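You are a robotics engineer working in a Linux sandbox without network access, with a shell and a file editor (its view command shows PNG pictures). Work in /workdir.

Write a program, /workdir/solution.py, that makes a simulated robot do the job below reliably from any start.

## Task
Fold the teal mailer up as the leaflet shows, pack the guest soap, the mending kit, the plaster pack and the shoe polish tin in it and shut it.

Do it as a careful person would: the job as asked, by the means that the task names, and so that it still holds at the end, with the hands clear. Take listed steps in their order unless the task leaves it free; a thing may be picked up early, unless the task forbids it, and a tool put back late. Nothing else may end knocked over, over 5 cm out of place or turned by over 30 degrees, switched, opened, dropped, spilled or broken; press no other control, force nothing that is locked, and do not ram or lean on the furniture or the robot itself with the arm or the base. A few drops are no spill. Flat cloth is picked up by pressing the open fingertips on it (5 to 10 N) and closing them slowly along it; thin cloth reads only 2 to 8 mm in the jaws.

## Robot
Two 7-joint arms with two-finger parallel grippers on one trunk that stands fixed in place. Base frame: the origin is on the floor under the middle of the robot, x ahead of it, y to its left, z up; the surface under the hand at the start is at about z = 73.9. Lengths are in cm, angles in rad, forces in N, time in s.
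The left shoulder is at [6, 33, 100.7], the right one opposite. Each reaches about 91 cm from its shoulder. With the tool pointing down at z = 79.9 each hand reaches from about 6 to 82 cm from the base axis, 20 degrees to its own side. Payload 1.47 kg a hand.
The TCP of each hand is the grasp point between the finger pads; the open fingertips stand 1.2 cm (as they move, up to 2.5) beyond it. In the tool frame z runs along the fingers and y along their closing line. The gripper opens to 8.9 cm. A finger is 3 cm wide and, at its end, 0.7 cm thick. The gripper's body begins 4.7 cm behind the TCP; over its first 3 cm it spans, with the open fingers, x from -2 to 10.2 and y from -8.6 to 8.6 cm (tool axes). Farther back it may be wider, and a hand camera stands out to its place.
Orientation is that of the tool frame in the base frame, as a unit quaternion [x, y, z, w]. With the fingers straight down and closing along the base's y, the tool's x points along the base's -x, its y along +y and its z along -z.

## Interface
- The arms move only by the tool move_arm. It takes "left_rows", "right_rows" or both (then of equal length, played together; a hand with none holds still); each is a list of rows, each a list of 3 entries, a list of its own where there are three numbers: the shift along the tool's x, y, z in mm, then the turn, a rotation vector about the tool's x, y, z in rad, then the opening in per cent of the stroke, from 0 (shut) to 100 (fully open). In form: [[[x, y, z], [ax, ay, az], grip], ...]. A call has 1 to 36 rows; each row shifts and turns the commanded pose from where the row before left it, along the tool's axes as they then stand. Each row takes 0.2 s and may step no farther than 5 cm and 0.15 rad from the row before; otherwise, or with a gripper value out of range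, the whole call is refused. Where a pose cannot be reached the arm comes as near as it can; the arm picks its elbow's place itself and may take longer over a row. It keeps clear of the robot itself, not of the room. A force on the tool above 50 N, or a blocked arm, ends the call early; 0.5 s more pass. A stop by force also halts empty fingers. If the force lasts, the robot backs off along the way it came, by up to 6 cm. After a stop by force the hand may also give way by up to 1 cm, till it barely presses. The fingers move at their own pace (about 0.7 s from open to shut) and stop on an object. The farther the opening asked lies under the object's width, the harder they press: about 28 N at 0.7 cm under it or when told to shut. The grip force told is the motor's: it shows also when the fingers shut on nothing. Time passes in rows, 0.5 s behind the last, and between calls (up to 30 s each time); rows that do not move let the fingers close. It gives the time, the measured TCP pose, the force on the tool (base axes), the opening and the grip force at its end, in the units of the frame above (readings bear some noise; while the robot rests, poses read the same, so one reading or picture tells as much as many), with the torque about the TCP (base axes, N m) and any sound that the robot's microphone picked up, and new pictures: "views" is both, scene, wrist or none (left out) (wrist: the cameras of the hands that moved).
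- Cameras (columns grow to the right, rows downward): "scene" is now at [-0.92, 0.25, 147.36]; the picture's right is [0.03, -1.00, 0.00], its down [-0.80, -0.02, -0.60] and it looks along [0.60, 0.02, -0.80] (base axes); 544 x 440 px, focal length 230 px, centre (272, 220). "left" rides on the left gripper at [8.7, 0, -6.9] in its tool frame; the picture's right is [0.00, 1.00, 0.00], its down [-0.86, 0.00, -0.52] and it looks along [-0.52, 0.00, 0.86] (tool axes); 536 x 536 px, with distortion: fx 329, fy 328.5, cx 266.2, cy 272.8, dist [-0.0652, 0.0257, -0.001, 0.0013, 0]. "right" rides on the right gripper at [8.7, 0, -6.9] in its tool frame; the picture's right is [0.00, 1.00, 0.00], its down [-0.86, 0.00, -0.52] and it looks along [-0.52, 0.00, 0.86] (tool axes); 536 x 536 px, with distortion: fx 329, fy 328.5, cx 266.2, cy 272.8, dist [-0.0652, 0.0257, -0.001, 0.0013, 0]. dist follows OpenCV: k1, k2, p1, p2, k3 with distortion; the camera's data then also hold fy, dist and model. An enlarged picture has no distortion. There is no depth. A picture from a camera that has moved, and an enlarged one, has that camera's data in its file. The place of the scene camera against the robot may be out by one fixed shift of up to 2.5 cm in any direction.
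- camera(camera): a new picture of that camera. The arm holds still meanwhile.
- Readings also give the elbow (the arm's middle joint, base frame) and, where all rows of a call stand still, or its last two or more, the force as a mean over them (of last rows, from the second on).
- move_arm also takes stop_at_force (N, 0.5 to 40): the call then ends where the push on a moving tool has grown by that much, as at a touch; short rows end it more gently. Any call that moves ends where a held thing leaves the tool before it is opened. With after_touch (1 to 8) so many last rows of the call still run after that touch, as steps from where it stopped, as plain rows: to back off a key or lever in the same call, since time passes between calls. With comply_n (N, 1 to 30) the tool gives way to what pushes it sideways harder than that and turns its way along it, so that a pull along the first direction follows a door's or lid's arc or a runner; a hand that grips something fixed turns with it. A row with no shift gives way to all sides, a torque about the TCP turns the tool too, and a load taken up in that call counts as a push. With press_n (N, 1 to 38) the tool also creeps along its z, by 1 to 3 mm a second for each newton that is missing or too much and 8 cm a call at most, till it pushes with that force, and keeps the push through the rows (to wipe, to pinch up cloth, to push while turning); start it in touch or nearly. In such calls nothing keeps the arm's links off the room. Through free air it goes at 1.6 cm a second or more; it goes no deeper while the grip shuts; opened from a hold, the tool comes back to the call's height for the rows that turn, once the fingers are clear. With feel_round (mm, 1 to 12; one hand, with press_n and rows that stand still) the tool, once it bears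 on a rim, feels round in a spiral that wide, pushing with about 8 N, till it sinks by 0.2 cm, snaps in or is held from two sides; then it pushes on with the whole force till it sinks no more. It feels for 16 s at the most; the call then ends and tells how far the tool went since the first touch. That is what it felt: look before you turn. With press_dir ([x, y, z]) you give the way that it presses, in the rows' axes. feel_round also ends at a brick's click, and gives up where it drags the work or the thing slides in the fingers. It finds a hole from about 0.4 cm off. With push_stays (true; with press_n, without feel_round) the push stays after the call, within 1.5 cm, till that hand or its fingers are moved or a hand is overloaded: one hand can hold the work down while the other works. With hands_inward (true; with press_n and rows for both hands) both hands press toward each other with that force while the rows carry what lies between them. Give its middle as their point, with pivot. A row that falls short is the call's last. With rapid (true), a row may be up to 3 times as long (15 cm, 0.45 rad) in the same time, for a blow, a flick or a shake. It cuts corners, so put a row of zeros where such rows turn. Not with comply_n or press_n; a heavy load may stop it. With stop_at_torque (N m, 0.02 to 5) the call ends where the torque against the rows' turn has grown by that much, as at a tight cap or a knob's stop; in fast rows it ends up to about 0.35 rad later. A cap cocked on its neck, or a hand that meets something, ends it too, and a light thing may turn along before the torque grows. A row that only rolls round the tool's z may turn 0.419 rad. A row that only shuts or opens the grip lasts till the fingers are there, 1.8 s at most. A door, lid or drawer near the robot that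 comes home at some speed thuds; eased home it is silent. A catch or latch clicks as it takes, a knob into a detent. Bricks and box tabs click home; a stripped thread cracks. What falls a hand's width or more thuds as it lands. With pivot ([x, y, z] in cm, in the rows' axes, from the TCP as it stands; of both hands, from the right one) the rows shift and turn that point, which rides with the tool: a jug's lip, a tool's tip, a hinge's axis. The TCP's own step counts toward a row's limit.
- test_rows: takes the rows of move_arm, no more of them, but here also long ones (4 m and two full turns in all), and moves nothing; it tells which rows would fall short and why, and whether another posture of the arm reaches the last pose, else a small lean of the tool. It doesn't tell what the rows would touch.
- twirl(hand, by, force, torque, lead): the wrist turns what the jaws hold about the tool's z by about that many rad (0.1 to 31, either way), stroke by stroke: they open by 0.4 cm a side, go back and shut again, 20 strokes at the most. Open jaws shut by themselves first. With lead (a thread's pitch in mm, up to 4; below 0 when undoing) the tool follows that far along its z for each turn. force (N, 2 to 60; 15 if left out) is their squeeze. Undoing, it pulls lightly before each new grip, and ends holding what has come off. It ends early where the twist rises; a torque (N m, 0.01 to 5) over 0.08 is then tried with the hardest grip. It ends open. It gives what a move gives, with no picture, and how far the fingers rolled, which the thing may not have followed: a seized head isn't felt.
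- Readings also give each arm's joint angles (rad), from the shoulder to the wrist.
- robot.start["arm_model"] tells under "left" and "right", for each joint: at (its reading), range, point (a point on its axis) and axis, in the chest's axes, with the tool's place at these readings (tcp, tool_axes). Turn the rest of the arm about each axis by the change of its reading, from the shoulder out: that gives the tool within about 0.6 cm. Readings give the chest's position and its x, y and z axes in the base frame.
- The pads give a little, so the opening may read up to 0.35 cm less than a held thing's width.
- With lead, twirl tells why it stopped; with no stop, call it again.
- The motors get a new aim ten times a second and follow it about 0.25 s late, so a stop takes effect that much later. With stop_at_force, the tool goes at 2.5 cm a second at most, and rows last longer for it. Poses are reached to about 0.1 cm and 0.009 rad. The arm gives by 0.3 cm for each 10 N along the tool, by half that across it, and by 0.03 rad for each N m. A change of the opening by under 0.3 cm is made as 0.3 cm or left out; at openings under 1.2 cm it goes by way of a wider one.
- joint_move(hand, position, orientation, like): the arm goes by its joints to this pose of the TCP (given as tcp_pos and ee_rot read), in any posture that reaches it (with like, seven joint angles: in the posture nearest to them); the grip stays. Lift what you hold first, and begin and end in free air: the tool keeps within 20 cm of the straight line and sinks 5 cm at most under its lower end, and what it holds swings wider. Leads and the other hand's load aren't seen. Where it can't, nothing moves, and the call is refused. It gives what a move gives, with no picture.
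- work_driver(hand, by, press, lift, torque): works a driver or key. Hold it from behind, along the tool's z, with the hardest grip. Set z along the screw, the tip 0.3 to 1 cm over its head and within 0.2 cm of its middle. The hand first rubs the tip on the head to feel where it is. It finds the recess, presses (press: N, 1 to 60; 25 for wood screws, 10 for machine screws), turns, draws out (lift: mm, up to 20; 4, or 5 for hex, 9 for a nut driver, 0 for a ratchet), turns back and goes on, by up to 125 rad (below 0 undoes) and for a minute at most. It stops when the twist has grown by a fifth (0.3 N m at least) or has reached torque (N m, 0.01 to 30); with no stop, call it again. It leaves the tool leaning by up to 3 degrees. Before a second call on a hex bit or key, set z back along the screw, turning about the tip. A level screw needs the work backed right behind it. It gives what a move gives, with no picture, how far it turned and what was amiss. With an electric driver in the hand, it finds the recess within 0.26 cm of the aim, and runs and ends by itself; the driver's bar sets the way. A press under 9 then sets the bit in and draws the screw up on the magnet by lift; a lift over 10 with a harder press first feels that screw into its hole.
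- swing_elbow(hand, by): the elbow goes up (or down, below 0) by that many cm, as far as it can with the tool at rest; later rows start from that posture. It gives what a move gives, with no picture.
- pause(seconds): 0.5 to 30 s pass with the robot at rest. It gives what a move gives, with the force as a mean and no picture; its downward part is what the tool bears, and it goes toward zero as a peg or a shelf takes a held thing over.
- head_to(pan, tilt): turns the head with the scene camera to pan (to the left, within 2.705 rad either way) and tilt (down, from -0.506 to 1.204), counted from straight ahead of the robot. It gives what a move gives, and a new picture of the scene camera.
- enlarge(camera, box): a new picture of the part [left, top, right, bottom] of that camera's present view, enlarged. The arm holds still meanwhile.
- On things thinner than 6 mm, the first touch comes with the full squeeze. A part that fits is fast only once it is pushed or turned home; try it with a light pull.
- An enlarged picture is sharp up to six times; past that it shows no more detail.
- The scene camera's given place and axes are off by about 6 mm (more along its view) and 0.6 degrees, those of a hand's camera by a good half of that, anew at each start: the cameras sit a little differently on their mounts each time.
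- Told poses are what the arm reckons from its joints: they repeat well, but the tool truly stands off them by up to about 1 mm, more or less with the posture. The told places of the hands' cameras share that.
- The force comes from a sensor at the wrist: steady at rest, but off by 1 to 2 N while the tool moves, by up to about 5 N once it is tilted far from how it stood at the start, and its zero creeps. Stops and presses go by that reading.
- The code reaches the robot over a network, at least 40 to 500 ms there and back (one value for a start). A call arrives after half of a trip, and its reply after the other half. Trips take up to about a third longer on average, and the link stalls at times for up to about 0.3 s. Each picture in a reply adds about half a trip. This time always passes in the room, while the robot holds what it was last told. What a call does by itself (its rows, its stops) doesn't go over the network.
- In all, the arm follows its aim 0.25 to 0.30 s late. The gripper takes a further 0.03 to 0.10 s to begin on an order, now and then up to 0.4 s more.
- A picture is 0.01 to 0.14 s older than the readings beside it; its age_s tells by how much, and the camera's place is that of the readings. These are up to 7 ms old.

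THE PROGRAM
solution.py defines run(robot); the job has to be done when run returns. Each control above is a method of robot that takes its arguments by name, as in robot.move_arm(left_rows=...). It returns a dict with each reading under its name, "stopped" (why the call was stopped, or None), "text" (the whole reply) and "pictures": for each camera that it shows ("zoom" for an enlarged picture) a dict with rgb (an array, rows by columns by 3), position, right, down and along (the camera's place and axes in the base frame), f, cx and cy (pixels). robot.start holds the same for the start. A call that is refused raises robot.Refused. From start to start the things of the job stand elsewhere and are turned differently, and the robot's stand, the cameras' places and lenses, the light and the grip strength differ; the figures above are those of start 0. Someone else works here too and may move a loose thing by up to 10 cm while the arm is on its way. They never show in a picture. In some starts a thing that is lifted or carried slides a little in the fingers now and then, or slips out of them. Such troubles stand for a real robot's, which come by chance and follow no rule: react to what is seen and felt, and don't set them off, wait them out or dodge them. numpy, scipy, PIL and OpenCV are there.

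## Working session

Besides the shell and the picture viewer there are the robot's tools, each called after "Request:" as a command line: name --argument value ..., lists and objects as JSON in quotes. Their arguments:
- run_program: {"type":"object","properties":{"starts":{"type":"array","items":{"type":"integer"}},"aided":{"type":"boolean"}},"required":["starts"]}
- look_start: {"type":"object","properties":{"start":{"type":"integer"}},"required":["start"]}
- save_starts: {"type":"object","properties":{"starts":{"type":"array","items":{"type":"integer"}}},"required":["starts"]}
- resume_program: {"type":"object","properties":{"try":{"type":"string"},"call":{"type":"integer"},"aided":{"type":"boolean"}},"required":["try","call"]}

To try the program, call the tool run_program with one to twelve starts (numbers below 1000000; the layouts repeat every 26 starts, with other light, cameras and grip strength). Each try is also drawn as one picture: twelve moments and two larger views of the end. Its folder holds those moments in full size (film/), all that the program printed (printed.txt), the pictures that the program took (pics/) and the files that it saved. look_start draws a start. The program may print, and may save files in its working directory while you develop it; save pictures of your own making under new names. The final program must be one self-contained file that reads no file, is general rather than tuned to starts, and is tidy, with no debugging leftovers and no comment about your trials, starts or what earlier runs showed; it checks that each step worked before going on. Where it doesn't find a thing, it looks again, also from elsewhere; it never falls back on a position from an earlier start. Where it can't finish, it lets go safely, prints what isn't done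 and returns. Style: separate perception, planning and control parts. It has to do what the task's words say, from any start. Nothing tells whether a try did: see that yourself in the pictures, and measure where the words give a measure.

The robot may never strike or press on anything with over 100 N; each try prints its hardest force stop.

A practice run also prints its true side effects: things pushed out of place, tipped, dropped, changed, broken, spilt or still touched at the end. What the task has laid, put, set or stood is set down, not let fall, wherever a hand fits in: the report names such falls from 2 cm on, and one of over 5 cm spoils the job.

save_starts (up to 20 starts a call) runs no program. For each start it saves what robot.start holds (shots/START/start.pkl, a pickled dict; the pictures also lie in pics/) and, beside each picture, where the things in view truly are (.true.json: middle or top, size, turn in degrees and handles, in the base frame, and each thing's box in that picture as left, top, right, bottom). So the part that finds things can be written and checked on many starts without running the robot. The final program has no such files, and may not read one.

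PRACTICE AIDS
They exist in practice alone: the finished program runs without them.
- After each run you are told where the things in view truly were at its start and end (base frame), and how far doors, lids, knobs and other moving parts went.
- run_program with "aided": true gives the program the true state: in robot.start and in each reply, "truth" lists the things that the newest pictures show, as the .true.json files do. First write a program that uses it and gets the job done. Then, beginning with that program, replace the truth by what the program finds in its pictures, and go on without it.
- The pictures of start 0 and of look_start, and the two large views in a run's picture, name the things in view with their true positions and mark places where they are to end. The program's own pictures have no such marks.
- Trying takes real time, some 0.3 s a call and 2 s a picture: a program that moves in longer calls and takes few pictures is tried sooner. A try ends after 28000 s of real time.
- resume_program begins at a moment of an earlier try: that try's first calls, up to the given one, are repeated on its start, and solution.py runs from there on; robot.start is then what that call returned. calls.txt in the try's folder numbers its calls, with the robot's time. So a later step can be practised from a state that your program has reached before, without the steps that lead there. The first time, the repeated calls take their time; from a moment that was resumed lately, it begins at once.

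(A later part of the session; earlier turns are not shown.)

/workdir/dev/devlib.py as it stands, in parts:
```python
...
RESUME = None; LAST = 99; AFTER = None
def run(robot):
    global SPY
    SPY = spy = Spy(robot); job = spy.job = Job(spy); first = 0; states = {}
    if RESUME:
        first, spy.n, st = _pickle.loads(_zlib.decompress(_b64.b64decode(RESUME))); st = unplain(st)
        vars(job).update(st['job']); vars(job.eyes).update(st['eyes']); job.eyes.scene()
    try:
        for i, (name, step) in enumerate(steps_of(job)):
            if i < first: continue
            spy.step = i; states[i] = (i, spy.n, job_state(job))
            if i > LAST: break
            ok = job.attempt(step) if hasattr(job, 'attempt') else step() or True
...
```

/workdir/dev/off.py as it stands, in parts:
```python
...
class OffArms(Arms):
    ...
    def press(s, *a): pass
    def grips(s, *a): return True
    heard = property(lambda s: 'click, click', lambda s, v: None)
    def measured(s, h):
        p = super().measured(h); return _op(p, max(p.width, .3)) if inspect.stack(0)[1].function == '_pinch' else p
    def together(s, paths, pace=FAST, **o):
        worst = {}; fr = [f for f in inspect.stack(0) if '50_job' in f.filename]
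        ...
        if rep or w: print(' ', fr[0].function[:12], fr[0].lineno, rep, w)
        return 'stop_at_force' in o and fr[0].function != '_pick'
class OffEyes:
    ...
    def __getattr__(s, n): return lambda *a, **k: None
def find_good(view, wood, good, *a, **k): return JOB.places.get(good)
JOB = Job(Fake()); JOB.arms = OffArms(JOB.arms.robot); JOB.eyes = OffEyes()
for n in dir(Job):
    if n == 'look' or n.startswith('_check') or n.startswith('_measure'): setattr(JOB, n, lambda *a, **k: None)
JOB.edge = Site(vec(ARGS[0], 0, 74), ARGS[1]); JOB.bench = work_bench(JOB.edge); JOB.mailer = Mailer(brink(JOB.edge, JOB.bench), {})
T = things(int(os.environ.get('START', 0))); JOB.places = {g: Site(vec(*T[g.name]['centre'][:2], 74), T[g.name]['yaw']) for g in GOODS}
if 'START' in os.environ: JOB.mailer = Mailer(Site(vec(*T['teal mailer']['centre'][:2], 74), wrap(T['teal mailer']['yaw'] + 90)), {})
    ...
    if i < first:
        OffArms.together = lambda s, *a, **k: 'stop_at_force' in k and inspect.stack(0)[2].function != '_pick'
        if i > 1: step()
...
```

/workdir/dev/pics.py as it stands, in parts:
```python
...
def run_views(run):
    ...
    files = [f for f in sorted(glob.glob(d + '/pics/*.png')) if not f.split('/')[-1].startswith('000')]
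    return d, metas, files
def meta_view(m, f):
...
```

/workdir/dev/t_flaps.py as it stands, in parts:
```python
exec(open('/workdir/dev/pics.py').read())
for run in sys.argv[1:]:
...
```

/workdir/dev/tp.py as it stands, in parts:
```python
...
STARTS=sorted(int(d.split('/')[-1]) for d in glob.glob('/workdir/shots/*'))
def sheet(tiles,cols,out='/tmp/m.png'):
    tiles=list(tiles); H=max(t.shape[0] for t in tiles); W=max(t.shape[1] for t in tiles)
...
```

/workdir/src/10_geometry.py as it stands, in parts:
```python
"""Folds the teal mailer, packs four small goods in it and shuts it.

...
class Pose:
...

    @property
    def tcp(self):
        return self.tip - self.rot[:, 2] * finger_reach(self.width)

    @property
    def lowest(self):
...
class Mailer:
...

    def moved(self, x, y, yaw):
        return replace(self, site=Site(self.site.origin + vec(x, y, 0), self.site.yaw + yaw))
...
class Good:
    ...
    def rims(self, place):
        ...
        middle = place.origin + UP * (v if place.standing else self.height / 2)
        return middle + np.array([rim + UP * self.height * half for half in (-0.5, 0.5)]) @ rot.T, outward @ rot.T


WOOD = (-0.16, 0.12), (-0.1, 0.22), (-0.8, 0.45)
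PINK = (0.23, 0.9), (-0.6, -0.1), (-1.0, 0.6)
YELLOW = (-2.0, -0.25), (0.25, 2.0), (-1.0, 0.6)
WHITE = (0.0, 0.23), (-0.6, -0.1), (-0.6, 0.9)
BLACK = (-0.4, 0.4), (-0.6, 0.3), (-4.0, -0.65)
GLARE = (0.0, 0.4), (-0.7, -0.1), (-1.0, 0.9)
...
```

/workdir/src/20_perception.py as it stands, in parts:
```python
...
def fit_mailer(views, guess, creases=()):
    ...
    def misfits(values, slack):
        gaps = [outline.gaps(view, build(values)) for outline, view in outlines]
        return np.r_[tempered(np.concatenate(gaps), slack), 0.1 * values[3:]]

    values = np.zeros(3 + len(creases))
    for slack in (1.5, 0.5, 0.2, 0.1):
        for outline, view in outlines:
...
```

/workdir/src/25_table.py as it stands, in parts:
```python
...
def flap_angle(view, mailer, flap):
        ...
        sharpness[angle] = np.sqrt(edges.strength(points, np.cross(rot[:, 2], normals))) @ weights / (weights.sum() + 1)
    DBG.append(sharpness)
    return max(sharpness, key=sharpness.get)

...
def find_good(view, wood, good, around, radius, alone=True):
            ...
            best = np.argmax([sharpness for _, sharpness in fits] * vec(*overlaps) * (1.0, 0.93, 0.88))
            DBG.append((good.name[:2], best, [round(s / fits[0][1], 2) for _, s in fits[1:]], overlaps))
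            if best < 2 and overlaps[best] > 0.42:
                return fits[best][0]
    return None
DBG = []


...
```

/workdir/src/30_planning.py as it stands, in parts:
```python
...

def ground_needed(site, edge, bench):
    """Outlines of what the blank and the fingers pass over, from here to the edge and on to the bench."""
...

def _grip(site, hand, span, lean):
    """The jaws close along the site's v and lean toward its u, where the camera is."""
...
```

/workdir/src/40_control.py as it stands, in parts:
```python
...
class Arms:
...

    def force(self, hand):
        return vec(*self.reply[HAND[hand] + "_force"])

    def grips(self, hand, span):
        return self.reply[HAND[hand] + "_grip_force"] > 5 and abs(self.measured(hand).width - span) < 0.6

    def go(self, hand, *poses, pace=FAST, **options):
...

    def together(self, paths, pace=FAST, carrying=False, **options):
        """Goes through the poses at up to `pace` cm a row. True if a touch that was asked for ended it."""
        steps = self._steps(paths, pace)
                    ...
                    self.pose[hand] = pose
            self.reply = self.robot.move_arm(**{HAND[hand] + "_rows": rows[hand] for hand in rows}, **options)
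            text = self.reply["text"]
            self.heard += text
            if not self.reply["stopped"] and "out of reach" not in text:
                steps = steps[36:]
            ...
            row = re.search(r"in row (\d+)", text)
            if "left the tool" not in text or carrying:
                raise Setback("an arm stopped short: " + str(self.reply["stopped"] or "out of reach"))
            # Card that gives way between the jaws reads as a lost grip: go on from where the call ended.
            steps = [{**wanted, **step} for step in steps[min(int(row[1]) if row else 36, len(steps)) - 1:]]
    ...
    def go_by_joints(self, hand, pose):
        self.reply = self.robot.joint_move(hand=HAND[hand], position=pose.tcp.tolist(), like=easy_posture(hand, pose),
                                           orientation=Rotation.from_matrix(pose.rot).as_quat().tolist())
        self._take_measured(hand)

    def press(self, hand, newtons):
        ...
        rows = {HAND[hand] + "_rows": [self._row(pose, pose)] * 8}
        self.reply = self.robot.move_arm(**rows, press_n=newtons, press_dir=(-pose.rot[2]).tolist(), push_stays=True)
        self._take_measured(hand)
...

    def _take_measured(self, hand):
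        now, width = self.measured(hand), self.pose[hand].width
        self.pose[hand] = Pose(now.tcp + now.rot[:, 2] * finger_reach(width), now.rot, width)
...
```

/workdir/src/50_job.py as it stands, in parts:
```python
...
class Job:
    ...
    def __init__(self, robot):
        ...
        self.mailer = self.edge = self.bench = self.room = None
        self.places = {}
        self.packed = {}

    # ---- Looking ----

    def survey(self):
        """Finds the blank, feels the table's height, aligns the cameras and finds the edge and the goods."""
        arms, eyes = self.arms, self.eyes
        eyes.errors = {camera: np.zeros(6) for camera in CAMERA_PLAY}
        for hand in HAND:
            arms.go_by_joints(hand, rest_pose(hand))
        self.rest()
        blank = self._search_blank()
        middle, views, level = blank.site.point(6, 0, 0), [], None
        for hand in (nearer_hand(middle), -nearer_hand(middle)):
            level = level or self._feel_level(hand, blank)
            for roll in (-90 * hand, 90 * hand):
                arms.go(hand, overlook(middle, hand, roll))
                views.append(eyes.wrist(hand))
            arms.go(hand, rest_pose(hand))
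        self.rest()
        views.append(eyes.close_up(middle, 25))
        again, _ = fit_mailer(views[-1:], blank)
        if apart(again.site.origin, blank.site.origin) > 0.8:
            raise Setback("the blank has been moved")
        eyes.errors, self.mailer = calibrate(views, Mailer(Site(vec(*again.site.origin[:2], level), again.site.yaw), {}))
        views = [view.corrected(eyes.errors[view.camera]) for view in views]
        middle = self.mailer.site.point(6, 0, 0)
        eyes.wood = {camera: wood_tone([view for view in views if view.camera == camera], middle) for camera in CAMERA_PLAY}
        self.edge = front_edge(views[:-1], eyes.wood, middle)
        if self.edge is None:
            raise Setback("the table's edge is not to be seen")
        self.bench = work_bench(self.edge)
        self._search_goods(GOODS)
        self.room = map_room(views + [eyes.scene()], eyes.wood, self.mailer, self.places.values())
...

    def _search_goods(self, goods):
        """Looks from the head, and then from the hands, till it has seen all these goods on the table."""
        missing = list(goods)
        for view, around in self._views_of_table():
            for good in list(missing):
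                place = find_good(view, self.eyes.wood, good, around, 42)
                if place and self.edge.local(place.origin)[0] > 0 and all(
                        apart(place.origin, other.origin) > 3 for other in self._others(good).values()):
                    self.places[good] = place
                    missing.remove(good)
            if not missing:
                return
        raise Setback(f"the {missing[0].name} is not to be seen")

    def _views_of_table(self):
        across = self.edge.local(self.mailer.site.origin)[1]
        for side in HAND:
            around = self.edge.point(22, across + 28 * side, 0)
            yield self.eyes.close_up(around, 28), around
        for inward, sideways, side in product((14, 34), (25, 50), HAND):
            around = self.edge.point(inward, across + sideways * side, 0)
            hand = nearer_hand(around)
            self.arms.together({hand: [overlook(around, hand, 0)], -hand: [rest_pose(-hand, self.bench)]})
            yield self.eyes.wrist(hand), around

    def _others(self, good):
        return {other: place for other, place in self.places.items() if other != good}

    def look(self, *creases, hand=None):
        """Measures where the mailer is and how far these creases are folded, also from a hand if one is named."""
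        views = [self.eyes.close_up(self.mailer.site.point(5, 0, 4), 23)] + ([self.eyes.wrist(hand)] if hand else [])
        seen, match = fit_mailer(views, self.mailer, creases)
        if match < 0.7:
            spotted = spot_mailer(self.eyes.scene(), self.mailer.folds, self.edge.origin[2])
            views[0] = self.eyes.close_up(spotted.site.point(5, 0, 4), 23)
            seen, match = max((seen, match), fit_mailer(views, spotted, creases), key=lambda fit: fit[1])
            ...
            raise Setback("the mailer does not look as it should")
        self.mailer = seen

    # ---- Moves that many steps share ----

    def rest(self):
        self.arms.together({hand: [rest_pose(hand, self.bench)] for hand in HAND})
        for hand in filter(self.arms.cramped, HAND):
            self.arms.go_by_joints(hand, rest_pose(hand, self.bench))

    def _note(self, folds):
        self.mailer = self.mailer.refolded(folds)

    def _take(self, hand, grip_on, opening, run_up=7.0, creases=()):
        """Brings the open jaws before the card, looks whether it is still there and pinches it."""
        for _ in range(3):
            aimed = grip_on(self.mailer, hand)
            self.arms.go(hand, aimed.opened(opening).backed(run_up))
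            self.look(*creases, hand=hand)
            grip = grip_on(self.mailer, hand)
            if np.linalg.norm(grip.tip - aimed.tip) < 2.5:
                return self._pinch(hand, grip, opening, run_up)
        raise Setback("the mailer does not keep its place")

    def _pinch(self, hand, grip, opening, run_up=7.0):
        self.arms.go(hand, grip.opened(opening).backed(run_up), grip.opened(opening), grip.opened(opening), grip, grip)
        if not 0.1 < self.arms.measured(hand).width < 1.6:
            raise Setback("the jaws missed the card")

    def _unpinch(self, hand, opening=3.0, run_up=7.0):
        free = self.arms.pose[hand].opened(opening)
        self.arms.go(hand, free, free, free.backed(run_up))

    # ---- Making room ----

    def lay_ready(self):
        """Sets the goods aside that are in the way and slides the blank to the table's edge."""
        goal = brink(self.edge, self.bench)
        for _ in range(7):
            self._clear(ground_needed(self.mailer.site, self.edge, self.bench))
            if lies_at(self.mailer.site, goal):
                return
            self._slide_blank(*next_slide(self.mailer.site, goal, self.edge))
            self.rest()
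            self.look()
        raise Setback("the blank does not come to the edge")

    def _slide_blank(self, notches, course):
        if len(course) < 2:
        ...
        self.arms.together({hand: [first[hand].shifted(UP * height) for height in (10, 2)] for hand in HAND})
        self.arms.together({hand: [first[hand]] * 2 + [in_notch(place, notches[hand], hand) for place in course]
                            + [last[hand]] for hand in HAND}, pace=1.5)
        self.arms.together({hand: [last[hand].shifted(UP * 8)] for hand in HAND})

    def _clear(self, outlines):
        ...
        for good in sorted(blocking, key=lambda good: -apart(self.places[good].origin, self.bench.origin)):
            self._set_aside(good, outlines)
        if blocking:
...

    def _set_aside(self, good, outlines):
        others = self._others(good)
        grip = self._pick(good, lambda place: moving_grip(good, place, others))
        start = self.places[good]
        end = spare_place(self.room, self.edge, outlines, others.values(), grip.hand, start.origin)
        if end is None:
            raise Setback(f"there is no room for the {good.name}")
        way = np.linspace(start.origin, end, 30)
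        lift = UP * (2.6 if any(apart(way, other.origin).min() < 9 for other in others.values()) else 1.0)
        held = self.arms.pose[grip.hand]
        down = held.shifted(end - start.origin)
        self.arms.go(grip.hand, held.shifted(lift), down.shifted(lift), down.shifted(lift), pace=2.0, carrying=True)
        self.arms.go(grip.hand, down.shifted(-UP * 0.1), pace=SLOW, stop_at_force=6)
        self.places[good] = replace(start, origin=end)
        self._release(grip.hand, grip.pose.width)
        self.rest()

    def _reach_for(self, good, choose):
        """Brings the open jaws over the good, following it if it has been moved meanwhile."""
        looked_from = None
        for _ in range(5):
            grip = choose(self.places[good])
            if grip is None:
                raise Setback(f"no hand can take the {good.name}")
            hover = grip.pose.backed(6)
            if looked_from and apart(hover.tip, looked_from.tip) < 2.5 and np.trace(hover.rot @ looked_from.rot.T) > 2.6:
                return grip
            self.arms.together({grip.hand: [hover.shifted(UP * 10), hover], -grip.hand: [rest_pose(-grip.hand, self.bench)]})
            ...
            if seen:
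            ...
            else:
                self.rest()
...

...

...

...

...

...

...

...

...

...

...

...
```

```bash
cd /workdir && grep -h ' fit' runs/036_start5/trace.txt runs/037_start5/trace.txt runs/035_start1/trace.txt | cut -c1-80; ls runs/037_start5 runs/037_start5/pics | head -30
```

```text
68 s4 fit2 m0.81 d0.2,0.1,0  0.1s
73 s4 fit2 m0.76 d0.1,0.1,-0 B=60(60) 0.1s
85 s4 fit2 m0.77 d-0.0,0.1,-0 B=48(51) 0.1s
87 s4 fit1 m0.91 d0.1,0.0,0  0.1s
90 s5 fit2 m0.84 d0.0,-0.0,0  0.1s
95 s5 fit2 m0.92 d0.1,0.0,1 B=50(52) 0.1s
107 s5 fit2 m0.88 d0.1,-0.0,1 B=47(50) 0.1s
109 s5 fit1 m0.94 d0.2,0.1,0  0.1s
113 s6 fit2 m0.54 d-0.0,0.0,0  0.1s
115 s6 fit2 m0.55 d-0.0,0.1,0  0.1s
120 s6 fit2 m0.92 d0.2,-0.1,-0  0.1s
114 s6 fit2 m0.83 d-0.0,0.1,0  0.1s
119 s6 fit2 m0.91 d0.2,-0.1,0  0.1s
138 s6 fit1 m0.99 d0.4,-0.0,0 LID=-10(-10) 0.1s
141 s7 fit2 m0.95 d0.3,0.2,0  0.1s
158 s7 fit1 m0.99 d0.4,0.0,0 LID=-11(-15) 0.1s
161 s8 fit2 m0.99 d0.4,0.0,-0  0.1s
166 s8 fit2 m0.88 d0.0,-0.2,1 LID=-14(-14) TUCK=-1(1) 0.2s
187 s8 fit1 m0.98 d0.4,-0.0,0 LID=-7(-11) TUCK=54(55) 0.1s
4 s0 fit1 m1.00 d0.1,1.5,0  0.1s
21 s0 fit1 m1.00 d-0.2,1.6,1  0.1s
35 s1 fit1 m1.00 d0.0,-0.1,0  0.1s
40 s1 fit1 m1.00 d-0.0,-0.0,-0  0.1s
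49 s2 fit1 m0.96 d0.0,-0.0,-0  0.1s
52 s3 fit2 m0.78 d-0.2,-0.1,1  0.1s
61 s3 fit2 m0.93 d0.0,0.0,-0 B=61(62) LID=-14(-14) 0.1s
63 s3 fit1 m0.95 d0.1,-0.1,-0  0.0s
66 s4 fit2 m0.91 d0.0,-0.1,-0  0.1s
71 s4 fit2 m0.97 d0.0,-0.1,-1 B=59(59) LID=-14(-14) 0.1s
83 s4 fit2 m0.90 d0.1,-0.0,-1 B=50(50) LID=-15(-14) 0.1s
85 s4 fit1 m0.97 d0.1,-0.1,-0  0.0s
88 s5 fit2 m0.96 d0.1,-0.1,-0  0.1s
93 s5 fit2 m0.86 d0.1,-0.1,-0 B=49(50) LID=-15(-14) 0.1s
runs/037_start5:
calls.txt
dev.pkl
film
film.png
pics
printed.txt
solution.py
trace.txt

runs/037_start5/pics:
140_zoom.json
140_zoom.png
141_scene.json
141_scene.png
144_zoom.json
144_zoom.png
145_left.json
145_left.png
150_zoom.json
150_zoom.png
151_right.json
151_right.png
173_zoom.json
173_zoom.png
175_zoom.json
175_zoom.png
176_left.json
176_left.png
196_zoom.json
```

```bash
cd /workdir && sed -i 's/    return d, metas, files$/    return d, metas, files[len(files) - len(metas):]/' dev/pics.py && cat > /tmp/a.py <<'E'
exec(open('/workdir/dev/pics.py').read())
d,metas,files=run_views('037'); print(len(metas),[ (m['call'],m['camera'][0],f.split('/')[-1][:5]) for m,f in zip(metas,files)])
m,f=[(m,f) for m,f in zip(metas,files) if m['call']==187][0]
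v=meta_view(m,f); v2=replace(v,rgb=cv2.resize(v.rgb,None,fx=3,fy=3,interpolation=cv2.INTER_CUBIC),focal=v.focal*3,centre=v.centre*3+1)
im=overlay(v2,truth_mailer(m)); c=v2.project(truth_mailer(m).site.point(2,0,8)).astype(int)
cv2.imwrite('/tmp/m.png',im[c[1]-380:c[1]+330,c[0]-330:c[0]+330,::-1])
E
python3 /tmp/a.py
```

```text
21 [(110, 's', '141_s'), (113, 's', '144_z'), (114, 'l', '145_l'), (118, 's', '150_z'), (119, 'r', '151_r'), (138, 's', '173_z'), (140, 's', '175_z'), (141, 'l', '176_l'), (158, 's', '196_z'), (160, 's', '198_z'), (161, 'r', '199_r'), (165, 's', '203_z'), (166, 'l', '204_l'), (187, 's', '228_z'), (189, 'l', '230_l'), (198, 'l', '240_l'), (202, 'l', '244_l'), (210, 'l', '253_l'), (214, 'r', '257_r'), (223, 'r', '267_r'), (227, 'r', '272_r')]
```

View /tmp/m.png

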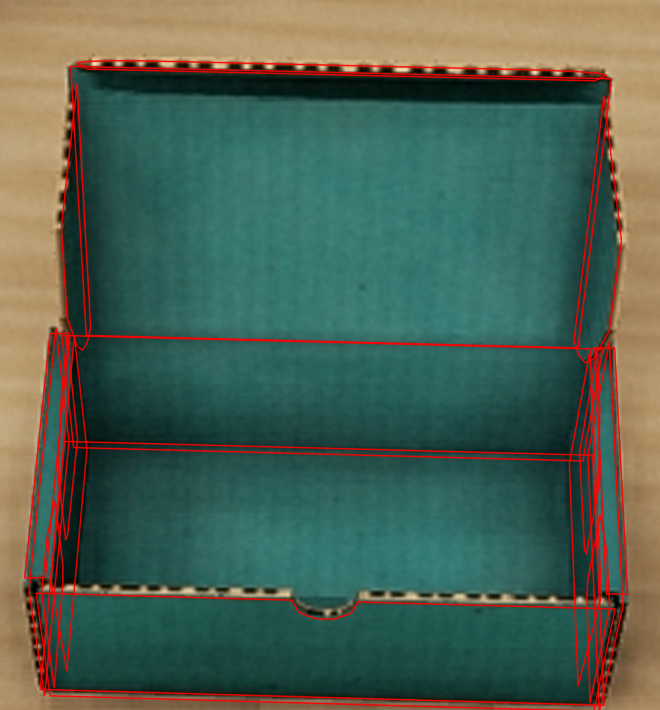

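```bash
cd /workdir && cat > /tmp/a.py <<'E'
exec(open('/workdir/dev/pics.py').read())
d,metas,files=run_views('037')
for m,f in zip(metas,files):
    if m['call'] not in (138,158,187,161,141): continue
    v=meta_view(m,f); t=truth_mailer(m); o=Outline(v,t); o.trace(v,t); print(m['call'],v.camera, round(o.scale,1))
    s=''
    for n,(rot,sh) in t.frames().items():
        if len(o.rim[n])>5:
            g=v.sample(o.distance,o.rim[n]@rot.T+sh); s+=f" {_SHORT[n]}:{len(g)}:{np.median(g):.2f}"
    print(s)
E
python3 /tmp/a.py
```

```text
138 scene 9.5
 F:48:0.37 TUCK:65:-0.79 lW:40:0.26 lOUT:15:0.34 lTOP:26:0.15 rBE:9:0.18 rW:40:0.36 rOUT:32:0.23 rIN:54:0.06
141 left 14.0
 FL:7:0.25 F:41:0.40 lTOP:26:-0.14
158 scene 9.5
 F:49:0.35 LID:6:0.01 TUCK:65:0.03 lW:39:0.18 lOUT:17:0.32 lTOP:27:0.14 rW:39:0.22 rOUT:18:0.27 rTOP:26:0.13
161 right 13.4
 FL:6:1.26 F:34:0.45 rOUT:60:0.38
187 scene 9.5
 F:48:0.31 LID:14:0.14 TUCK:55:0.35 lW:23:0.14 lOUT:18:0.27 lTOP:27:0.12 rW:22:0.18 rOUT:20:0.28 rTOP:27:0.15
```

```bash
cd /workdir && cat > /tmp/e.py <<'E'
exec(open('/workdir/dev/ed.py').read())
sub('''        gaps = [outline.gaps(view, build(values)) for outline, view in outlines]
        return np.r_[tempered(np.concatenate(gaps), slack), 0.1 * values[3:]]

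    values = np.zeros(3 + len(creases))
''','''        gaps = [outline.gaps(view, build(values)) - 0.04 * blur for (outline, view), blur in zip(outlines, values[-len(views):])]
        return np.r_[tempered(np.concatenate(gaps), slack), 0.1 * values[3:]]

    values = np.zeros(3 + len(creases) + len(views))
''')
E
python3 /tmp/e.py; cat > dev/t_fits.py <<'E'
"""refit every look of these runs offline"""
exec(open('/workdir/dev/pics.py').read())
import re as _re
for run in sys.argv[1:]:
    d,metas,files=run_views(run); by={m['call']:(m,f) for m,f in zip(metas,files)}; inv={v:k for k,v in _SHORT.items()}; out=''
    for l in open(d+'/trace.txt'):
        k=_re.match(r'(\d+) s(\d+) fit(\d)',l)
        if not k or k[2]=='0' or int(k[1]) not in by: continue
        c,n=int(k[1]),int(k[3]); cr=[inv[x] for x in _re.findall(r'(\w+)=',l)]
        m=by[c][0]; g=unplain(m['mailer']); s,match=_fit_mailer([meta_view(*by[i]) for i in range(c-n+1,c+1)],g,cr)
        t=truth_site(m,0) if truth_thing(m,'teal mailer') else g.site
        out+=f"s{k[2]}/{n} m{match:.2f} {s.site.origin[0]-t.origin[0]:.1f},{s.site.origin[1]-t.origin[1]:.1f},{s.site.yaw-t.yaw:.0f}"+''.join(f" {_SHORT[x]}{s.folds[x]:.0f}({m['known'].get(x,0):.0f})" for x in cr)+' | '
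    print(run,out.replace('-0.0','0').replace('0.0','0'))
E
python3 dev/t_fits.py 035_start1 036 037
```

```text
035_start1 s1/1 m1.00 0,-0.1,0 | s1/1 m1.00 0,0,-0 | s2/1 m0.96 0,0,-0 | s3/2 m0.77 -0.2,-0.1,1 | s3/2 m0.94 0,-0.1,-0 B62(62) LID-14(-14) | s3/1 m0.94 0.1,-0.1,-0 | s4/2 m0.92 0,-0.1,-0 | s4/2 m1.00 0,-0.1,-1 B59(59) LID-13(-14) | s4/2 m0.97 0,0,-1 B51(50) LID-14(-14) | s4/1 m0.97 0.1,-0.1,-0 | s5/2 m0.97 0.1,0,-0 | s5/2 m0.98 0.1,0.2,-0 B49(50) LID-13(-14) | 
036 s4/2 m0.86 0.1,0,-0 | s4/2 m0.96 0,-0.1,0 B59(60) | s4/2 m0.85 0,0.1,-0 B51(51) | s4/1 m0.91 0.1,0,0 | s5/2 m0.91 0,0.1,0 | s5/2 m0.98 0.1,0.1,0 B51(52) | s5/2 m0.95 0,0.1,1 B49(50) | s5/1 m0.94 0.1,0,0 | s6/2 m0.92 0.1,0,0 | s6/2 m0.94 0.1,0,0 | s6/2 m0.94 0.1,-0.1,-0 | 
037 s6/2 m0.92 0.1,0,0 | s6/2 m0.91 0.2,-0.1,0 | s6/1 m1.00 0.2,0,0 LID-12(-10) | s7/2 m0.96 0.4,0.1,-0 | s7/1 m1.00 0.3,0,0 LID-12(-15) | s8/2 m0.90 0.2,0.1,-0 | s8/2 m0.87 0.1,0.1,1 LID-14(-14) TUCK-2(1) | s8/1 m0.99 0.2,0,0 LID-9(-11) TUCK56(55) | 
```

```bash
cd /workdir && cp -r src /tmp/src_bak1 && cat > /tmp/e.py <<'E'
exec(open('/workdir/dev/ed.py').read())
sub('''    DBG.append(sharpness)\n''','')
sub('''            DBG.append((good.name[:2], best, [round(s / fits[0][1], 2) for _, s in fits[1:]], overlaps))\n''','')
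sub('''DBG = []\n''','')
sub('import re\n','import re\nfrom contextlib import suppress\n')
sub('''outward @ rot.T


WOOD''','''outward @ rot.T

    def cloud(self, place):
        rims = self.rims(place)[0]
        return np.vstack([np.vstack(rims * part + rims.mean(axis=1, keepdims=True) * (1 - part)) for part in (1.1, 0.7, 0.3)])


WOOD''')
f='/workdir/src/30_planning.py'; s=open(f).read(); s=s[:s.index('def _grip(')]+'''def _grip(site, hand, span, lean, play=2.4):
    """The jaws close along the site's v and lean toward its u, where the camera is."""
    rise = max(0.8, 0.35 + 1.5 * abs(np.sin(np.radians(lean))))
    return Grip(hand, site.pose((-0.015 * lean, 0, rise), (lean, 0, 0), min(span + play, 8.8)), span)


def _fits(grip, obstacles):
    roll = grip.hand * (lean_and_heading(grip.pose, grip.hand)[2] - bearing_of(grip.pose.tip - SHOULDER[grip.hand]))
    return -160 < roll < 140 and 22 < stretch(grip.pose, grip.hand) < FULL_STRETCH and not hand_meets(grip.pose, obstacles)


def _ways_round(good, place, crosswise):
    """Frames under the good along whose v the jaws may close, with the width there."""
    if place.standing:
        return [(Site(place.origin + UP, place.yaw + yaw), good.height) for yaw in (0, 180) if crosswise]
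    if good.round:
        return [(Site(place.origin, yaw), good.length) for yaw in range(0, 360, 15)]
    return [(Site(place.origin, place.yaw + yaw), good.length if yaw % 180 else good.breadth)
            for yaw in ((90, 270, 0, 180) if crosswise else (90, 270))]


def nearer_hand(point):
    return min(HAND, key=lambda hand: apart(point, SHOULDER[hand]))


def moving_grip(good, place, obstacles):
    """The most upright grip that reaches the good, or None."""
    hand = nearer_hand(place.origin)
    out = bearing_of(place.origin - SHOULDER[hand])
    ways = sorted(_ways_round(good, place, True), key=lambda way: abs(wrap(way[0].yaw - out)))
    grips = (_grip(site, hand, span, lean, play)
             for play in (2.4, 1.0) for lean in sorted(range(-55, 31, 5), key=abs) for site, span in ways)
    return next((grip for grip in grips if _fits(grip, obstacles)), None)


def tipped_over(pose, place, away_from):
    """The hand tilts a standing good so far that it lies down when the jaws open."""
    side = np.copysign(1, place.local(away_from)[1])
    return pose.turned(place.point(0, -0.85 * side, 0), place.direction(side, 0, 0), 40)


# For each row of goods in the mailer: its u, and how far the hand leans away from the lid to reach it.
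ROWS = {"back": (2.6, 20), "front": (-1.8, 6)}


def packing_grip(good, place, obstacles, slot):
    """A grip on the good's ends from which it can be set down in the slot, or None."""
    hand = nearer_hand(place.origin)
    grips = [_grip(site, hand, span, ROWS[slot[1]][1]) for site, span in _ways_round(good, place, False)]
    return min((grip for grip in grips if _fits(grip, obstacles)), default=None,
               key=lambda grip: hand * lean_and_heading(grip.pose, hand)[2])


def free_slot(place, taken):
    """The first side and row that is clear of the spots in the mailer where goods lie, or else the clearest."""
    hand = nearer_hand(place.origin)
    return max(product((hand, -hand), ROWS),
               key=lambda slot: min([3.8] + [apart(spot, vec(ROWS[slot[1]][0], 4 * slot[0], 0)) for spot in taken]))


def slot_spot(good, slot):
    """The goods lie two by two, lengthwise across the mailer, with room for a finger between them."""
    side, row = slot
    return vec(ROWS[row][0] - 0.3 * good.round, side * (7.1 - good.length / 2), CARD)


def slot_pose(site, good, slot, hand):
    """The good stands on its inner bottom edge, tipped a little, so that the hand clears the side wall."""
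    side, row = slot
    level = _grip(Site(site.point(*slot_spot(good, slot)), site.yaw + 180), hand, good.length, ROWS[row][1]).pose
    return level.turned(site.point(0, side * (7.1 - good.length), CARD), site.direction(side, 0, 0), 11)


def yard(site):
    """The ground round the walled mailer that the hands need for packing and shutting it."""
    return [[site.point(u, v, 0) for u, v in _both_halves([(-12, 17), (16, 17)])]]


def beside(pose, site, hand, v=27.0):
    """The pose moved out to the hand's own side, till it is at least so far from the site's middle line."""
    side = site.on(hand)
    return pose.shifted(side.direction(0, max(0, v - side.local(pose.tip)[1]), 0))


def way_in(site, hand, held, down):
    """Low over the table to the mailer's side, then over its wall in front of the lid's wing."""
    over = down.backed(8.5)
    u, v, height = site.on(hand).local(over.tip)
    stops = (-2, 27, 4), (-2.8, 19, height), (-2.8, v, height), (u, v, height)
    lifted = held.shifted(UP * 2.6)
    return [lifted, beside(lifted, site, hand), *(replace(over, tip=site.on(hand).point(*stop)) for stop in stops)]
'''
open(f,'w').write(s)

# ---- control
sub('''    def grips(self, hand, span):
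        return self.reply[HAND[hand] + "_grip_force"] > 5 and abs(self.measured(hand).width - span) < 0.6
''','''    def holds(self, hand):
        """Whether something keeps the jaws from closing as far as they were told."""
        return 0.12 < self.measured(hand).width - self.pose[hand].width < 1.4
''')
sub('''    def force(self, hand):
        return vec(*self.reply[HAND[hand] + "_force"])

''','')
sub('''pace=FAST, carrying=False, **options):
        """Goes through the poses at up to `pace` cm a row. True if a touch that was asked for ended it."""''',
'''pace=FAST, carrying=False, **options):
        """Goes through the poses at up to `pace` cm a row. True if a touch that was asked for ended it."""''')
sub('''            self.reply = self.robot.move_arm(**{HAND[hand] + "_rows": rows[hand] for hand in rows}, **options)
            text = self.reply["text"]
            self.heard += text
''','''            text = self._call(self.robot.move_arm, **{HAND[hand] + "_rows": rows[hand] for hand in rows}, **options)
''')
sub('''            if "left the tool" not in text or carrying:
                raise Setback("an arm stopped short: " + str(self.reply["stopped"] or "out of reach"))
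''','''            if "left the tool" not in text or (carrying and not all(map(self.holds, paths))):
                raise Setback(self.reply["stopped"] or "a pose is out of reach")
''')
sub('''        self.reply = self.robot.joint_move(hand=HAND[hand], position=pose.tcp.tolist(), like=easy_posture(hand, pose),
                                           orientation=Rotation.from_matrix(pose.rot).as_quat().tolist())
        self._take_measured(hand)
''','''        with suppress(Setback):
            self._call(self.robot.joint_move, hand=HAND[hand], position=pose.tcp.tolist(), like=easy_posture(hand, pose),
                       orientation=Rotation.from_matrix(pose.rot).as_quat().tolist())
            self._take_measured(hand)
''')
sub('''        self.reply = self.robot.move_arm(**rows, press_n''','''        self._call(self.robot.move_arm, **rows, press_n''')
sub('''    def _take_measured(self, hand):
''','''    def _call(self, control, **arguments):
        try:
            self.reply = control(**arguments)
        except self.robot.Refused as refusal:
            for hand in HAND:
                self._take_measured(hand)
            raise Setback(str(refusal)) from refusal
        self.heard += self.reply["text"]
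        return self.reply["text"]

    def _take_measured(self, hand):
''')
E
python3 /tmp/e.py; grep -hE "_pinch|_take" runs/037_start5/trace.txt runs/036_start5/trace.txt runs/035_start1/trace.txt | grep move | grep -oE "s[0-9]+ move _pinch.*rF[^ ]*" | cut -c1-80; grep -h "left the tool\|held thing" runs/03[3-7]*/trace.txt | sed -E 's/M\[.*stopped/stopped/; s/##.*//' | cut -c1-140
```

```text
s6 move _pinch:1223 t237 lF-1,1,-1w0.29 rF0,1,0w0.00
s6 move _pinch:1223 t248 lF-1,1,-1w0.29 rF0,1,0w0.31 M[49.0,0.2,74.8]y2t1 B=87 F
s7 move _pinch:1223 t301 lF0,0,0w0.96 rF0,1,0w0.00
s8 move _pinch:1223 t348 lF0,0,0w0.00 rF1,1,0w0.29 M[49.5,0.4,74.7]y1t0 B=90 F=9
s8 move _pinch:1223 t359 lF0,2,0w0.29 rF1,0,0w0.29 M[49.5,0.4,74.7]y1t0 B=90 F=9
s8 move _pinch:1223 t390 lF-2,-1,0w0.31 rF3,2,2w0.29
s4 move _pinch:1218 t151 lF0,0,0w0.29 rF0,0,0w0.00 M[49.2,0.3,74.7]y1t0 B=61 F=7
s5 move _pinch:1218 t194 lF0,0,0w0.00 rF0,1,0w0.29 M[49.5,0.2,74.8]y1t1 B=52 F=7
s6 move _pinch:1218 t237 lF-1,0,0w0.31 rF0,1,0w0.00
s6 move _pinch:1218 t247 lF-1,1,2w0.31 rF0,2,0w0.31 M[49.1,0.2,74.7]y2t0 B=87 F=
s3 move _pinch:1207 t105 lF0,0,0w0.29 rF0,0,0w0.00 M[51.3,-0.2,74.0]y0t0 F=80 lF
s3 move _pinch:1207 t111 lF0,0,-1w0.33 rF-1,1,1w0.29
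s4 move _pinch:1207 t137 lF0,0,0w0.29 rF0,0,0w0.00 M[52.2,0.2,74.1]y0t0 B=61 F=7
s5 move _pinch:1207 t176 lF0,0,0w0.00 rF0,0,0w0.29 M[52.1,0.1,74.1]y0t0 B=50 F=8
128 s6 move _lock_side:1383 t271 lF0,0,1w2.47 rF0,1,0w0.31 stopped in row 22 (left hand): the held thing left the tool; the commanded pose i
148 s7 move _lock_side:1398 t320 lF-1,0,0w0.96 rF1,1,2w2.52 stopped in row 14 (right hand): the held thing left the tool; the commanded pose
231 s12 move pack:1472 t515 lF0,0,0w0.00 rF0,2,-1w4.37 stopped in row 13 (right hand): the held thing left the tool; the commanded pose is n
```

```bash
cd /workdir && cat > /tmp/e.py <<'E'
exec(open('/workdir/dev/ed.py').read())
sub('''        self.places = {}
        self.packed = {}
''','''        self.places = {}
        self.packed = {}
        self.loaded_hand = None

    def attempt(self, step):
        """Does a step; after a setback it lets go, looks where things are and begins anew. True once it has worked."""
        for again in range(5):
            try:
                if again and self.room:
                    self.look()
                    self._search_goods([good for good in GOODS if good not in {**self.places, **self.packed}])
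                step()
                return True
            except Setback as setback:
                print("Setback:", setback)
                self._let_go()
        return False

    def _let_go(self):
        """Sets down what is held in the air and takes both hands away."""
        arms = self.arms
        for hand in sorted(HAND, key=lambda hand: hand == self.loaded_hand):
            with suppress(Setback):
                if hand == self.loaded_hand and arms.holds(hand):
                    height = self.edge.local(arms.pose[hand].tip)[2]
                    arms.go(hand, arms.pose[hand].shifted(UP * (0.7 - height)), pace=SLOW, stop_at_force=5)
            with suppress(Setback):
                if np.linalg.norm(arms.pose[hand].tip - rest_pose(hand, self.bench).tip) > 1:
                    self._release(hand, min(arms.measured(hand).width + 1.2, STROKE))
                    self._withdraw(hand)
        self.loaded_hand = None
        with suppress(Setback):
            self.rest()
''')
redef('_search_goods','''
    def _search_goods(self, goods):
        """Looks from the head and from the hands till it has seen all these goods."""
        missing, views = list(goods), self._views_of_table()
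        for good in goods:
            self.places.pop(good, None)
        while missing:
            view, around, radius = next(views, (None, None, None))
            if view is None:
                raise Setback(f"the {missing[0].name} is not to be seen")
            missing = [good for good in missing if not self._find(good, view, around, radius)]
        self.rest()

    def _find(self, good, view, around, radius):
        place = find_good(view, self.eyes.wood, good, around, radius, alone=radius > 9)
        if place is None or self.edge.local(place.origin)[0] < 0:
            return False
        spot = self.mailer.site.local(place.origin)
        if self.mailer.walled and abs(spot[0]) < 5.4 and abs(spot[1]) < 9:
            self.packed[good] = spot
        elif all(apart(place.origin, other.origin) > 3 for other in self._others(good).values()):
            self.places[good] = place
        else:
            return False
        return True
''')
redef('_views_of_table','''
    def _views_of_table(self):
        """Views to search, each with the middle and the radius of what it is good for."""
        site = self.mailer.site
        across = self.edge.local(site.origin)[1]
        if self.room:
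            yield self.eyes.close_up(site.origin, 25), site.origin, 36
        for side in HAND:
            around = self.edge.point(22, across + 28 * side, 0)
            yield self.eyes.close_up(around, 28), around, 42
        if self.mailer.walled:
            self.arms.go(LEFT, *(site.pose((-3.5, v, 15), (-8, 0, -90)) for v in (27, 9)))
            view = self.eyes.wrist(LEFT)
            self._withdraw(LEFT)
            yield view, site.point(0, 0, CARD), 9
        for inward, sideways, side in product((14, 34), (25, 50), HAND):
            around = self.edge.point(inward, across + sideways * side, 0)
            hand = nearer_hand(around)
            self.arms.together({hand: [overlook(around, hand, 0)], -hand: [rest_pose(-hand, self.bench)]})
            yield self.eyes.wrist(hand), around, 42
''')
sub('''    def look(self''','''    def _obstacles(self, good):
        return np.vstack([self.mailer.cloud()] + [other.cloud(place) for other, place in self._others(good).items()])

    def look(self''')
sub('''        self.mailer = seen

''','''        self.mailer = seen

    def _confirm_place(self):
        known = self.mailer
        self.look()
        if not stays(known.site, self.mailer.site):
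            raise Setback("the mailer has been moved")
        self.mailer = known

    def _confirm_fold(self, crease, least):
        """Compares the fold as it should be with the same crease lying flat."""
        views = [self.eyes.close_up(self.mailer.site.point(5, 0, 4), 23)]
        fits = [fit_mailer(views, guess, (crease,)) for guess in (self.mailer, self.mailer.refolded({crease: 0}))]
        seen, _ = max(fits, key=lambda fit: fit[1])
        if seen.folds[crease] < least:
            self.mailer = seen
            raise Setback("a fold has not stayed")

''')
sub('''    def moved(self, x, y, yaw):''','''    @property
    def walled(self):
        return all(("top", side) in self.folds for side in HAND)

    def moved(self, x, y, yaw):''')
sub('''def ground_needed(''','''def stays(site, seen):
    return apart(site.origin, seen.origin) < 1.5 and abs(wrap(site.yaw - seen.yaw)) < 6


def ground_needed(''')
redef('rest','''
    def rest(self):
        poses = {hand: rest_pose(hand, self.bench) for hand in HAND}
        if any(np.linalg.norm(pose.tcp - self.arms.pose[hand].tcp) > 0.01 for hand, pose in poses.items()):
            self.arms.together({hand: [pose] for hand, pose in poses.items()})
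        for hand in filter(self.arms.cramped, HAND):
            self.arms.go_by_joints(hand, poses[hand])

    def _withdraw(self, hand):
        raised = self.arms.pose[hand].shifted(UP * 4)
        self.arms.go(hand, beside(raised, self.bench, hand) if self.bench else raised)
''')
sub('''        for hand in HAND:
            arms.go_by_joints(hand, rest_pose(hand))
        self.rest()
''','''        arms.together({hand: [arms.pose[hand].opened(0)] for hand in HAND})
        for hand in HAND:
            arms.go_by_joints(hand, rest_pose(hand))
        self.rest()
''')
redef('_take','''
    def _take(self, hand, grip_on, opening, run_up=7.0, creases=()):
        """Brings the open jaws before the card, looks where it is just then and pinches it."""
        known, loose = self.mailer.site, not self.arms.holds(-hand)
        self.arms.go(hand, grip_on(self.mailer, hand).opened(opening).backed(run_up))
        self.look(*creases, hand=hand)
        if loose and not stays(known, self.mailer.site):
            raise Setback("the mailer has been moved")
        self._pinch(hand, grip_on(self.mailer, hand), opening, run_up)
        if loose:
            self._confirm_place()
''')
redef('_pinch','''
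    def _pinch(self, hand, grip, opening, run_up=7.0):
        self.arms.go(hand, grip.opened(opening).backed(run_up))
        self._approach(hand, grip.opened(opening))
        self.arms.go(hand, grip, grip)
        if not self.arms.holds(hand):
            raise Setback("the jaws missed the card")

    def _approach(self, hand, *poses):
        if self.arms.go(hand, *poses, pace=SLOW, stop_at_force=14):
            raise Setback("something is in the hand's way")

    def _seat(self):
        """Slides the mailer back to the bench if it has come away from there."""
        site, bench = self.mailer.site, self.bench
        if apart(site.origin, bench.origin) > 3.5 or abs(wrap(site.yaw - bench.yaw)) > 10:
            hand = RIGHT if site.yaw > 10 else LEFT
            self._take(hand, front_grip, 4)
            self.mailer = replace(self.mailer, site=bench)
            self.arms.go(hand, front_grip(self.mailer, hand), pace=STEADY)
            self._unpinch(hand)
            self.rest()
            self.look()
''')
sub('''        self.arms.together({hand: [first[hand]] * 2 + [in_notch(place, notches[hand], hand) for place in course]
                            + [last[hand]] for hand in HAND}, pace=1.5)
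''','''        self.arms.together({hand: [first[hand]] for hand in HAND}, pace=1.0)
        self._confirm_place()
        self.arms.together({hand: [in_notch(place, notches[hand], hand) for place in course] + [last[hand]]
                            for hand in HAND}, pace=1.5)
        self.mailer = Mailer(course[-1], {})
''')
redef('_set_aside','''
    def _set_aside(self, good, outlines):
        arms, others = self.arms, self._others(good).values()
        grip, start = self._pick(good, partial(moving_grip, obstacles=self._obstacles(good)))
        end = spare_place(self.room, self.edge, outlines, others, grip.hand, start.origin)
        if end is None:
            raise Setback(f"there is no room for the {good.name}")
        way = np.linspace(start.origin, end, 30)
        lift = UP * (2.6 if any(apart(way, other.origin).min() < 9 for other in others) else 1.0)
        held = arms.pose[grip.hand]
        down = held.shifted(end - start.origin)
        arms.go(grip.hand, held.shifted(lift), down.shifted(lift), down.shifted(lift), pace=2.0, carrying=True)
        self._set_down(grip.hand, down.shifted(-UP * 0.1))
        self.places[good] = Place(end, start.yaw)
        if start.standing:
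            arms.go(grip.hand, tipped_over(arms.pose[grip.hand], self.places[good], self.mailer.site.origin), pace=SLOW)
        self._release(grip.hand, grip.span + 1.6)
        self.rest()
''')
redef('_reach_for','''
    def _reach_for(self, good, choose):
        """Brings the open jaws over the good, following it if it has been moved meanwhile."""
        looked_from = None
        for _ in range(5):
            grip = choose(good, self.places[good])
            if grip is None:
                raise Setback(f"no hand can take the {good.name} as it lies")
            hand, hover = grip.hand, grip.pose.backed(6)
            if looked_from and apart(hover.tip, looked_from.tip) < 2.5 and np.trace(hover.rot @ looked_from.rot.T) > 2.6:
                return grip
            high = hover.shifted(UP * 10)
            self.arms.together({hand: [beside(high, self.bench, hand, 20), high, hover], -hand: [rest_pose(-hand, self.bench)]})
            self._find(good, self.eyes.wrist(hand), self.places.pop(good).origin, 14)
            if good not in self.places:
                break
            looked_from = hover
        raise Setback(f"the {good.name} is not seen from the hand")
''')
redef('_pick','''
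    def _pick(self, good, choose):
        """Closes the jaws on the good, going after it if it is not where it was seen. Gives the grip and the place."""
        for _ in range(3):
            grip = self._reach_for(good, choose)
            self.arms.go(grip.hand, grip.pose.backed(4.5))
            if not self.arms.go(grip.hand, grip.pose, pace=SLOW, stop_at_force=8):
                self.arms.go(grip.hand, *[grip.pose.opened(grip.span - 0.45)] * 3)
                if self.arms.holds(grip.hand):
                    self.loaded_hand = grip.hand
                    return grip, self.places.pop(good)
            self._release(grip.hand, grip.pose.width)
        raise Setback(f"the jaws do not get hold of the {good.name}")

    def _set_down(self, hand, *poses):
        self.arms.go(hand, *poses, pace=SLOW, stop_at_force=5, carrying=True)
        if not self.arms.holds(hand):
            raise Setback("the jaws have lost what they held")
''')
sub('''        free = self.arms.pose[hand].opened(opening)
        self.arms.go(hand, free, free, free.backed(2), pace=STEADY)
''','''        free = self.arms.pose[hand].opened(opening)
        self.arms.go(hand, free, free, free.backed(2), pace=STEADY)
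        if hand == self.loaded_hand:
            self.loaded_hand = None
''')
sub('''        arms.press(-pusher, 30)
''','''        arms.press(-pusher, 30)
        self._confirm_place()
''')
sub('''                       -pusher: [site.on(-pusher).pose((2, 8, 12), (0, 20, 0))]})
        self.rest()
        self.look()
''','''                       -pusher: [site.on(-pusher).pose((2, 8, 12), (0, 20, 0))]})
        self.rest()
        self._confirm_fold("front", 55)
        self.look()
''')
sub('''        arms.together({holder: [front_grip(halfway, holder), front_grip(raised, holder)],
                       hand: [raised.site.on(hand).pose((10, 26, -3), (10, 40, 0)), wing_grip(raised, hand).opened(5).backed(8)]})
''','''        self.loaded_hand, self.mailer = holder, replace(self.mailer, site=bench)
        arms.together({holder: [front_grip(halfway, holder), front_grip(raised, holder)],
                       hand: [raised.site.on(hand).pose((10, 26, -3), (10, 40, 0)), wing_grip(raised, hand).opened(5).backed(8)]},
                      carrying=True)
''')
sub('''for state in states]}, pace=2)
        self.mailer = states[-1]
''','''for state in states]}, pace=2, carrying=True)
        self.loaded_hand, self.mailer = None, states[-1]
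''')
sub('''        self._unpinch(holder)
        self.look("back", hand=hand)
        self.rest()
        self.look()
''','''        self._unpinch(holder)
        self.look("back", hand=hand)
        if self.mailer.folds["back"] < 40:
            raise Setback("the back wall has not stayed up")
        self.rest()
        self.look()
''')
redef('fold_ears','''
    def fold_ears(self, hand):
        self._seat()
        self._take(-hand, front_grip, 4)
        self._note({"front": 84})
        self.arms.go(-hand, front_grip(self.mailer, -hand))
        self._sweep_in(hand, "back ear", ("back",))
        self._sweep_in(hand, "front ear")
        self._note({"front": 80})
        self._unpinch(-hand)
        self.look("back", hand=hand)
        self.rest()
        view = self.look()
        if min(flap_angle(view, self.mailer, (ear, hand)) for ear in ("back ear", "front ear")) < 50:
            raise Setback("an ear has not stayed folded in")
''')
sub('''        self.mailer = seen

    def _confirm_place''','''        self.mailer = seen
        return views[0]

    def _confirm_place''')
sub('''        arms = self.arms
        arms.go(hand, self.mailer.site.on(hand).pose((8, 26, 16)''','''        arms = self.arms
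        self._seat()
        arms.go(hand, self.mailer.site.on(hand).pose((8, 26, 16)''')
sub('for back in (75, 92)','for back in (75, 89)')
sub('''            arms.go(hand, over(8.75, 9, 2.6), over(8.75, 1.5, 2.6), pace=STEADY)
''','''            self._approach(hand, over(8.75, 9, 2.6), over(8.75, 1.5, 2.6))
''')
sub('''        self._take(-hand, side_grip, 3, 9)
''','''        self._seat()
        self._take(-hand, side_grip, 3, 9)
''')
sub('''        arms = self.arms
        self._take(-hand, front_grip, 4)
        arms.go(hand, self.mailer.site.on(hand).pose((2, 26, 22)''','''        arms = self.arms
        self._seat()
        self._take(-hand, front_grip, 4)
        arms.go(hand, self.mailer.site.on(hand).pose((2, 26, 22)''')
sub('''        arms.go(hand, *(tuck_grip(self.mailer.refolded({"tuck": angle}), hand) for angle in range(0, 113, 14)), pace=SLOW)
''','''        angles = np.linspace(self.mailer.folds["tuck"], 112, 9)
        arms.go(hand, *(tuck_grip(self.mailer.refolded({"tuck": angle}), hand) for angle in angles), pace=SLOW)
''')
redef('pack','''
    def pack(self, good):
        if good in self.packed:
            return
        arms, slot = self.arms, free_slot(self.places[good], self.packed.values())
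        choose = partial(packing_grip, obstacles=self._obstacles(good), slot=slot)
        if choose(good, self.places[good]) is None:
            self._set_aside(good, yard(self.mailer.site))
        grip, _ = self._pick(good, choose)
        hand, held, site = grip.hand, arms.pose[grip.hand], self.mailer.site
        down = slot_pose(site, good, slot, hand).opened(held.width)
        self._confirm_place()
        arms.go(hand, *way_in(site, hand, held, down), pace=2.5, carrying=True)
        self._set_down(hand, down.backed(2.5), down.shifted(UP * 1.9), down.shifted(-UP * 0.2))
        if arms.pose[hand].tip[2] - down.tip[2] > 3.5:
            arms.go(hand, *way_in(site, hand, held, down)[::-1], pace=2.5, carrying=True)
            raise Setback(f"the {good.name} does not go into the mailer")
        self.packed[good] = slot_spot(good, slot)
        self._release(hand, grip.span + 0.7)
        arms.go(hand, *(pose.opened(grip.span) for pose in way_in(site, hand, held, down)[:2:-1]))
        self._withdraw(hand)
        self.rest()
''')
sub('''        arms, site = self.arms, self.mailer.site
        stop = back_stop(self.mailer, -hand)
''','''        self.look("lid", "tuck")
        self._seat()
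        arms, site = self.arms, self.mailer.site
        stop = back_stop(self.mailer, -hand)
''')
open('/workdir/src/60_run.py','a').write('''

def run(robot):
    job = Job(robot)
    steps = steps_of(job)
    for index, (_, step) in enumerate(steps):
        if not job.attempt(step):
            print("Not done:", ", ".join(name for name, _ in steps[index:]))
            return
    print("The mailer is folded, packed and shut.")
''')
s=open('/workdir/dev/off.py').read()
s=s.replace("def grips(s, *a): return True","def holds(s, *a): return True")
s=s.replace("""    def measured(s, h):
        p = super().measured(h); return _op(p, max(p.width, .3)) if inspect.stack(0)[1].function == '_pinch' else p
""","")
s=s.replace("fr[0].function != '_pick'","fr[0].function == '_set_down'").replace("inspect.stack(0)[2].function != '_pick'","inspect.stack(0)[2].function == '_set_down'")
s=s.replace("def find_good(view, wood, good, *a, **k): return JOB.places.get(good)","LASTP = {}\nclass Keep(dict):\n    def pop(s, k, *a): LASTP[k] = s[k]; return dict.pop(s, k)\ndef find_good(view, wood, good, *a, **k): return LASTP[good]\ndef flap_angle(*a): return 90")
s=s.replace("JOB.places = {g: Site(vec(*T[g.name]['centre'][:2], 74), T[g.name]['yaw']) for g in GOODS}","JOB.places = Keep({g: Place(vec(*T[g.name]['centre'][:2], 74), T[g.name]['yaw']) for g in GOODS})")
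s=s.replace("n.startswith('_check')","n.startswith('_confirm')")
open('/workdir/dev/off.py','w').write(s)
E
python3 /tmp/e.py && START=5 python3 dev/off.py 38 0 9 13 2>&1 | cut -c1-170
```

```text
bench [52.  0. 74.] 0.0
Traceback (most recent call last):
  File "/workdir/dev/off.py", line 72, in <module>
    if i > 1: step()
              ~~~~^^
  File "/workdir/src/50_job.py", line 472, in fold_tuck_and_wings
    angles = np.linspace(self.mailer.folds["tuck"], 112, 9)
                         ~~~~~~~~~~~~~~~~~^^^^^^^^
KeyError: 'tuck'
```

```bash
cd /workdir && sed -i 's/self.mailer.folds\["tuck"\], 112/self.mailer.folds.get("tuck", 0), 112/' src/50_job.py && START=5 python3 dev/off.py 38 0 9 13 2>&1 | cut -c1-170
```

```text
bench [52.  0. 74.] 0.0
9 packing the guest soap 6s
  _set_down 318  l.link/wingL:-0.1@1 l.tip/floor:0.1@2
  _release 324  l.tip/floor:-0.0@0
10 packing the mending kit 49s
11 packing the plaster pack 88s
  _set_down 318  r.link/wingR:-0.1@1 r.tip/floor:0.1@2
  _release 324  r.tip/floor:-0.0@0
12 packing the shoe polish tin 129s
13 shutting the lid 169s
199s
```

```bash
cd /workdir && python3 dev/build.py dev
```

```text
1817 lines
```

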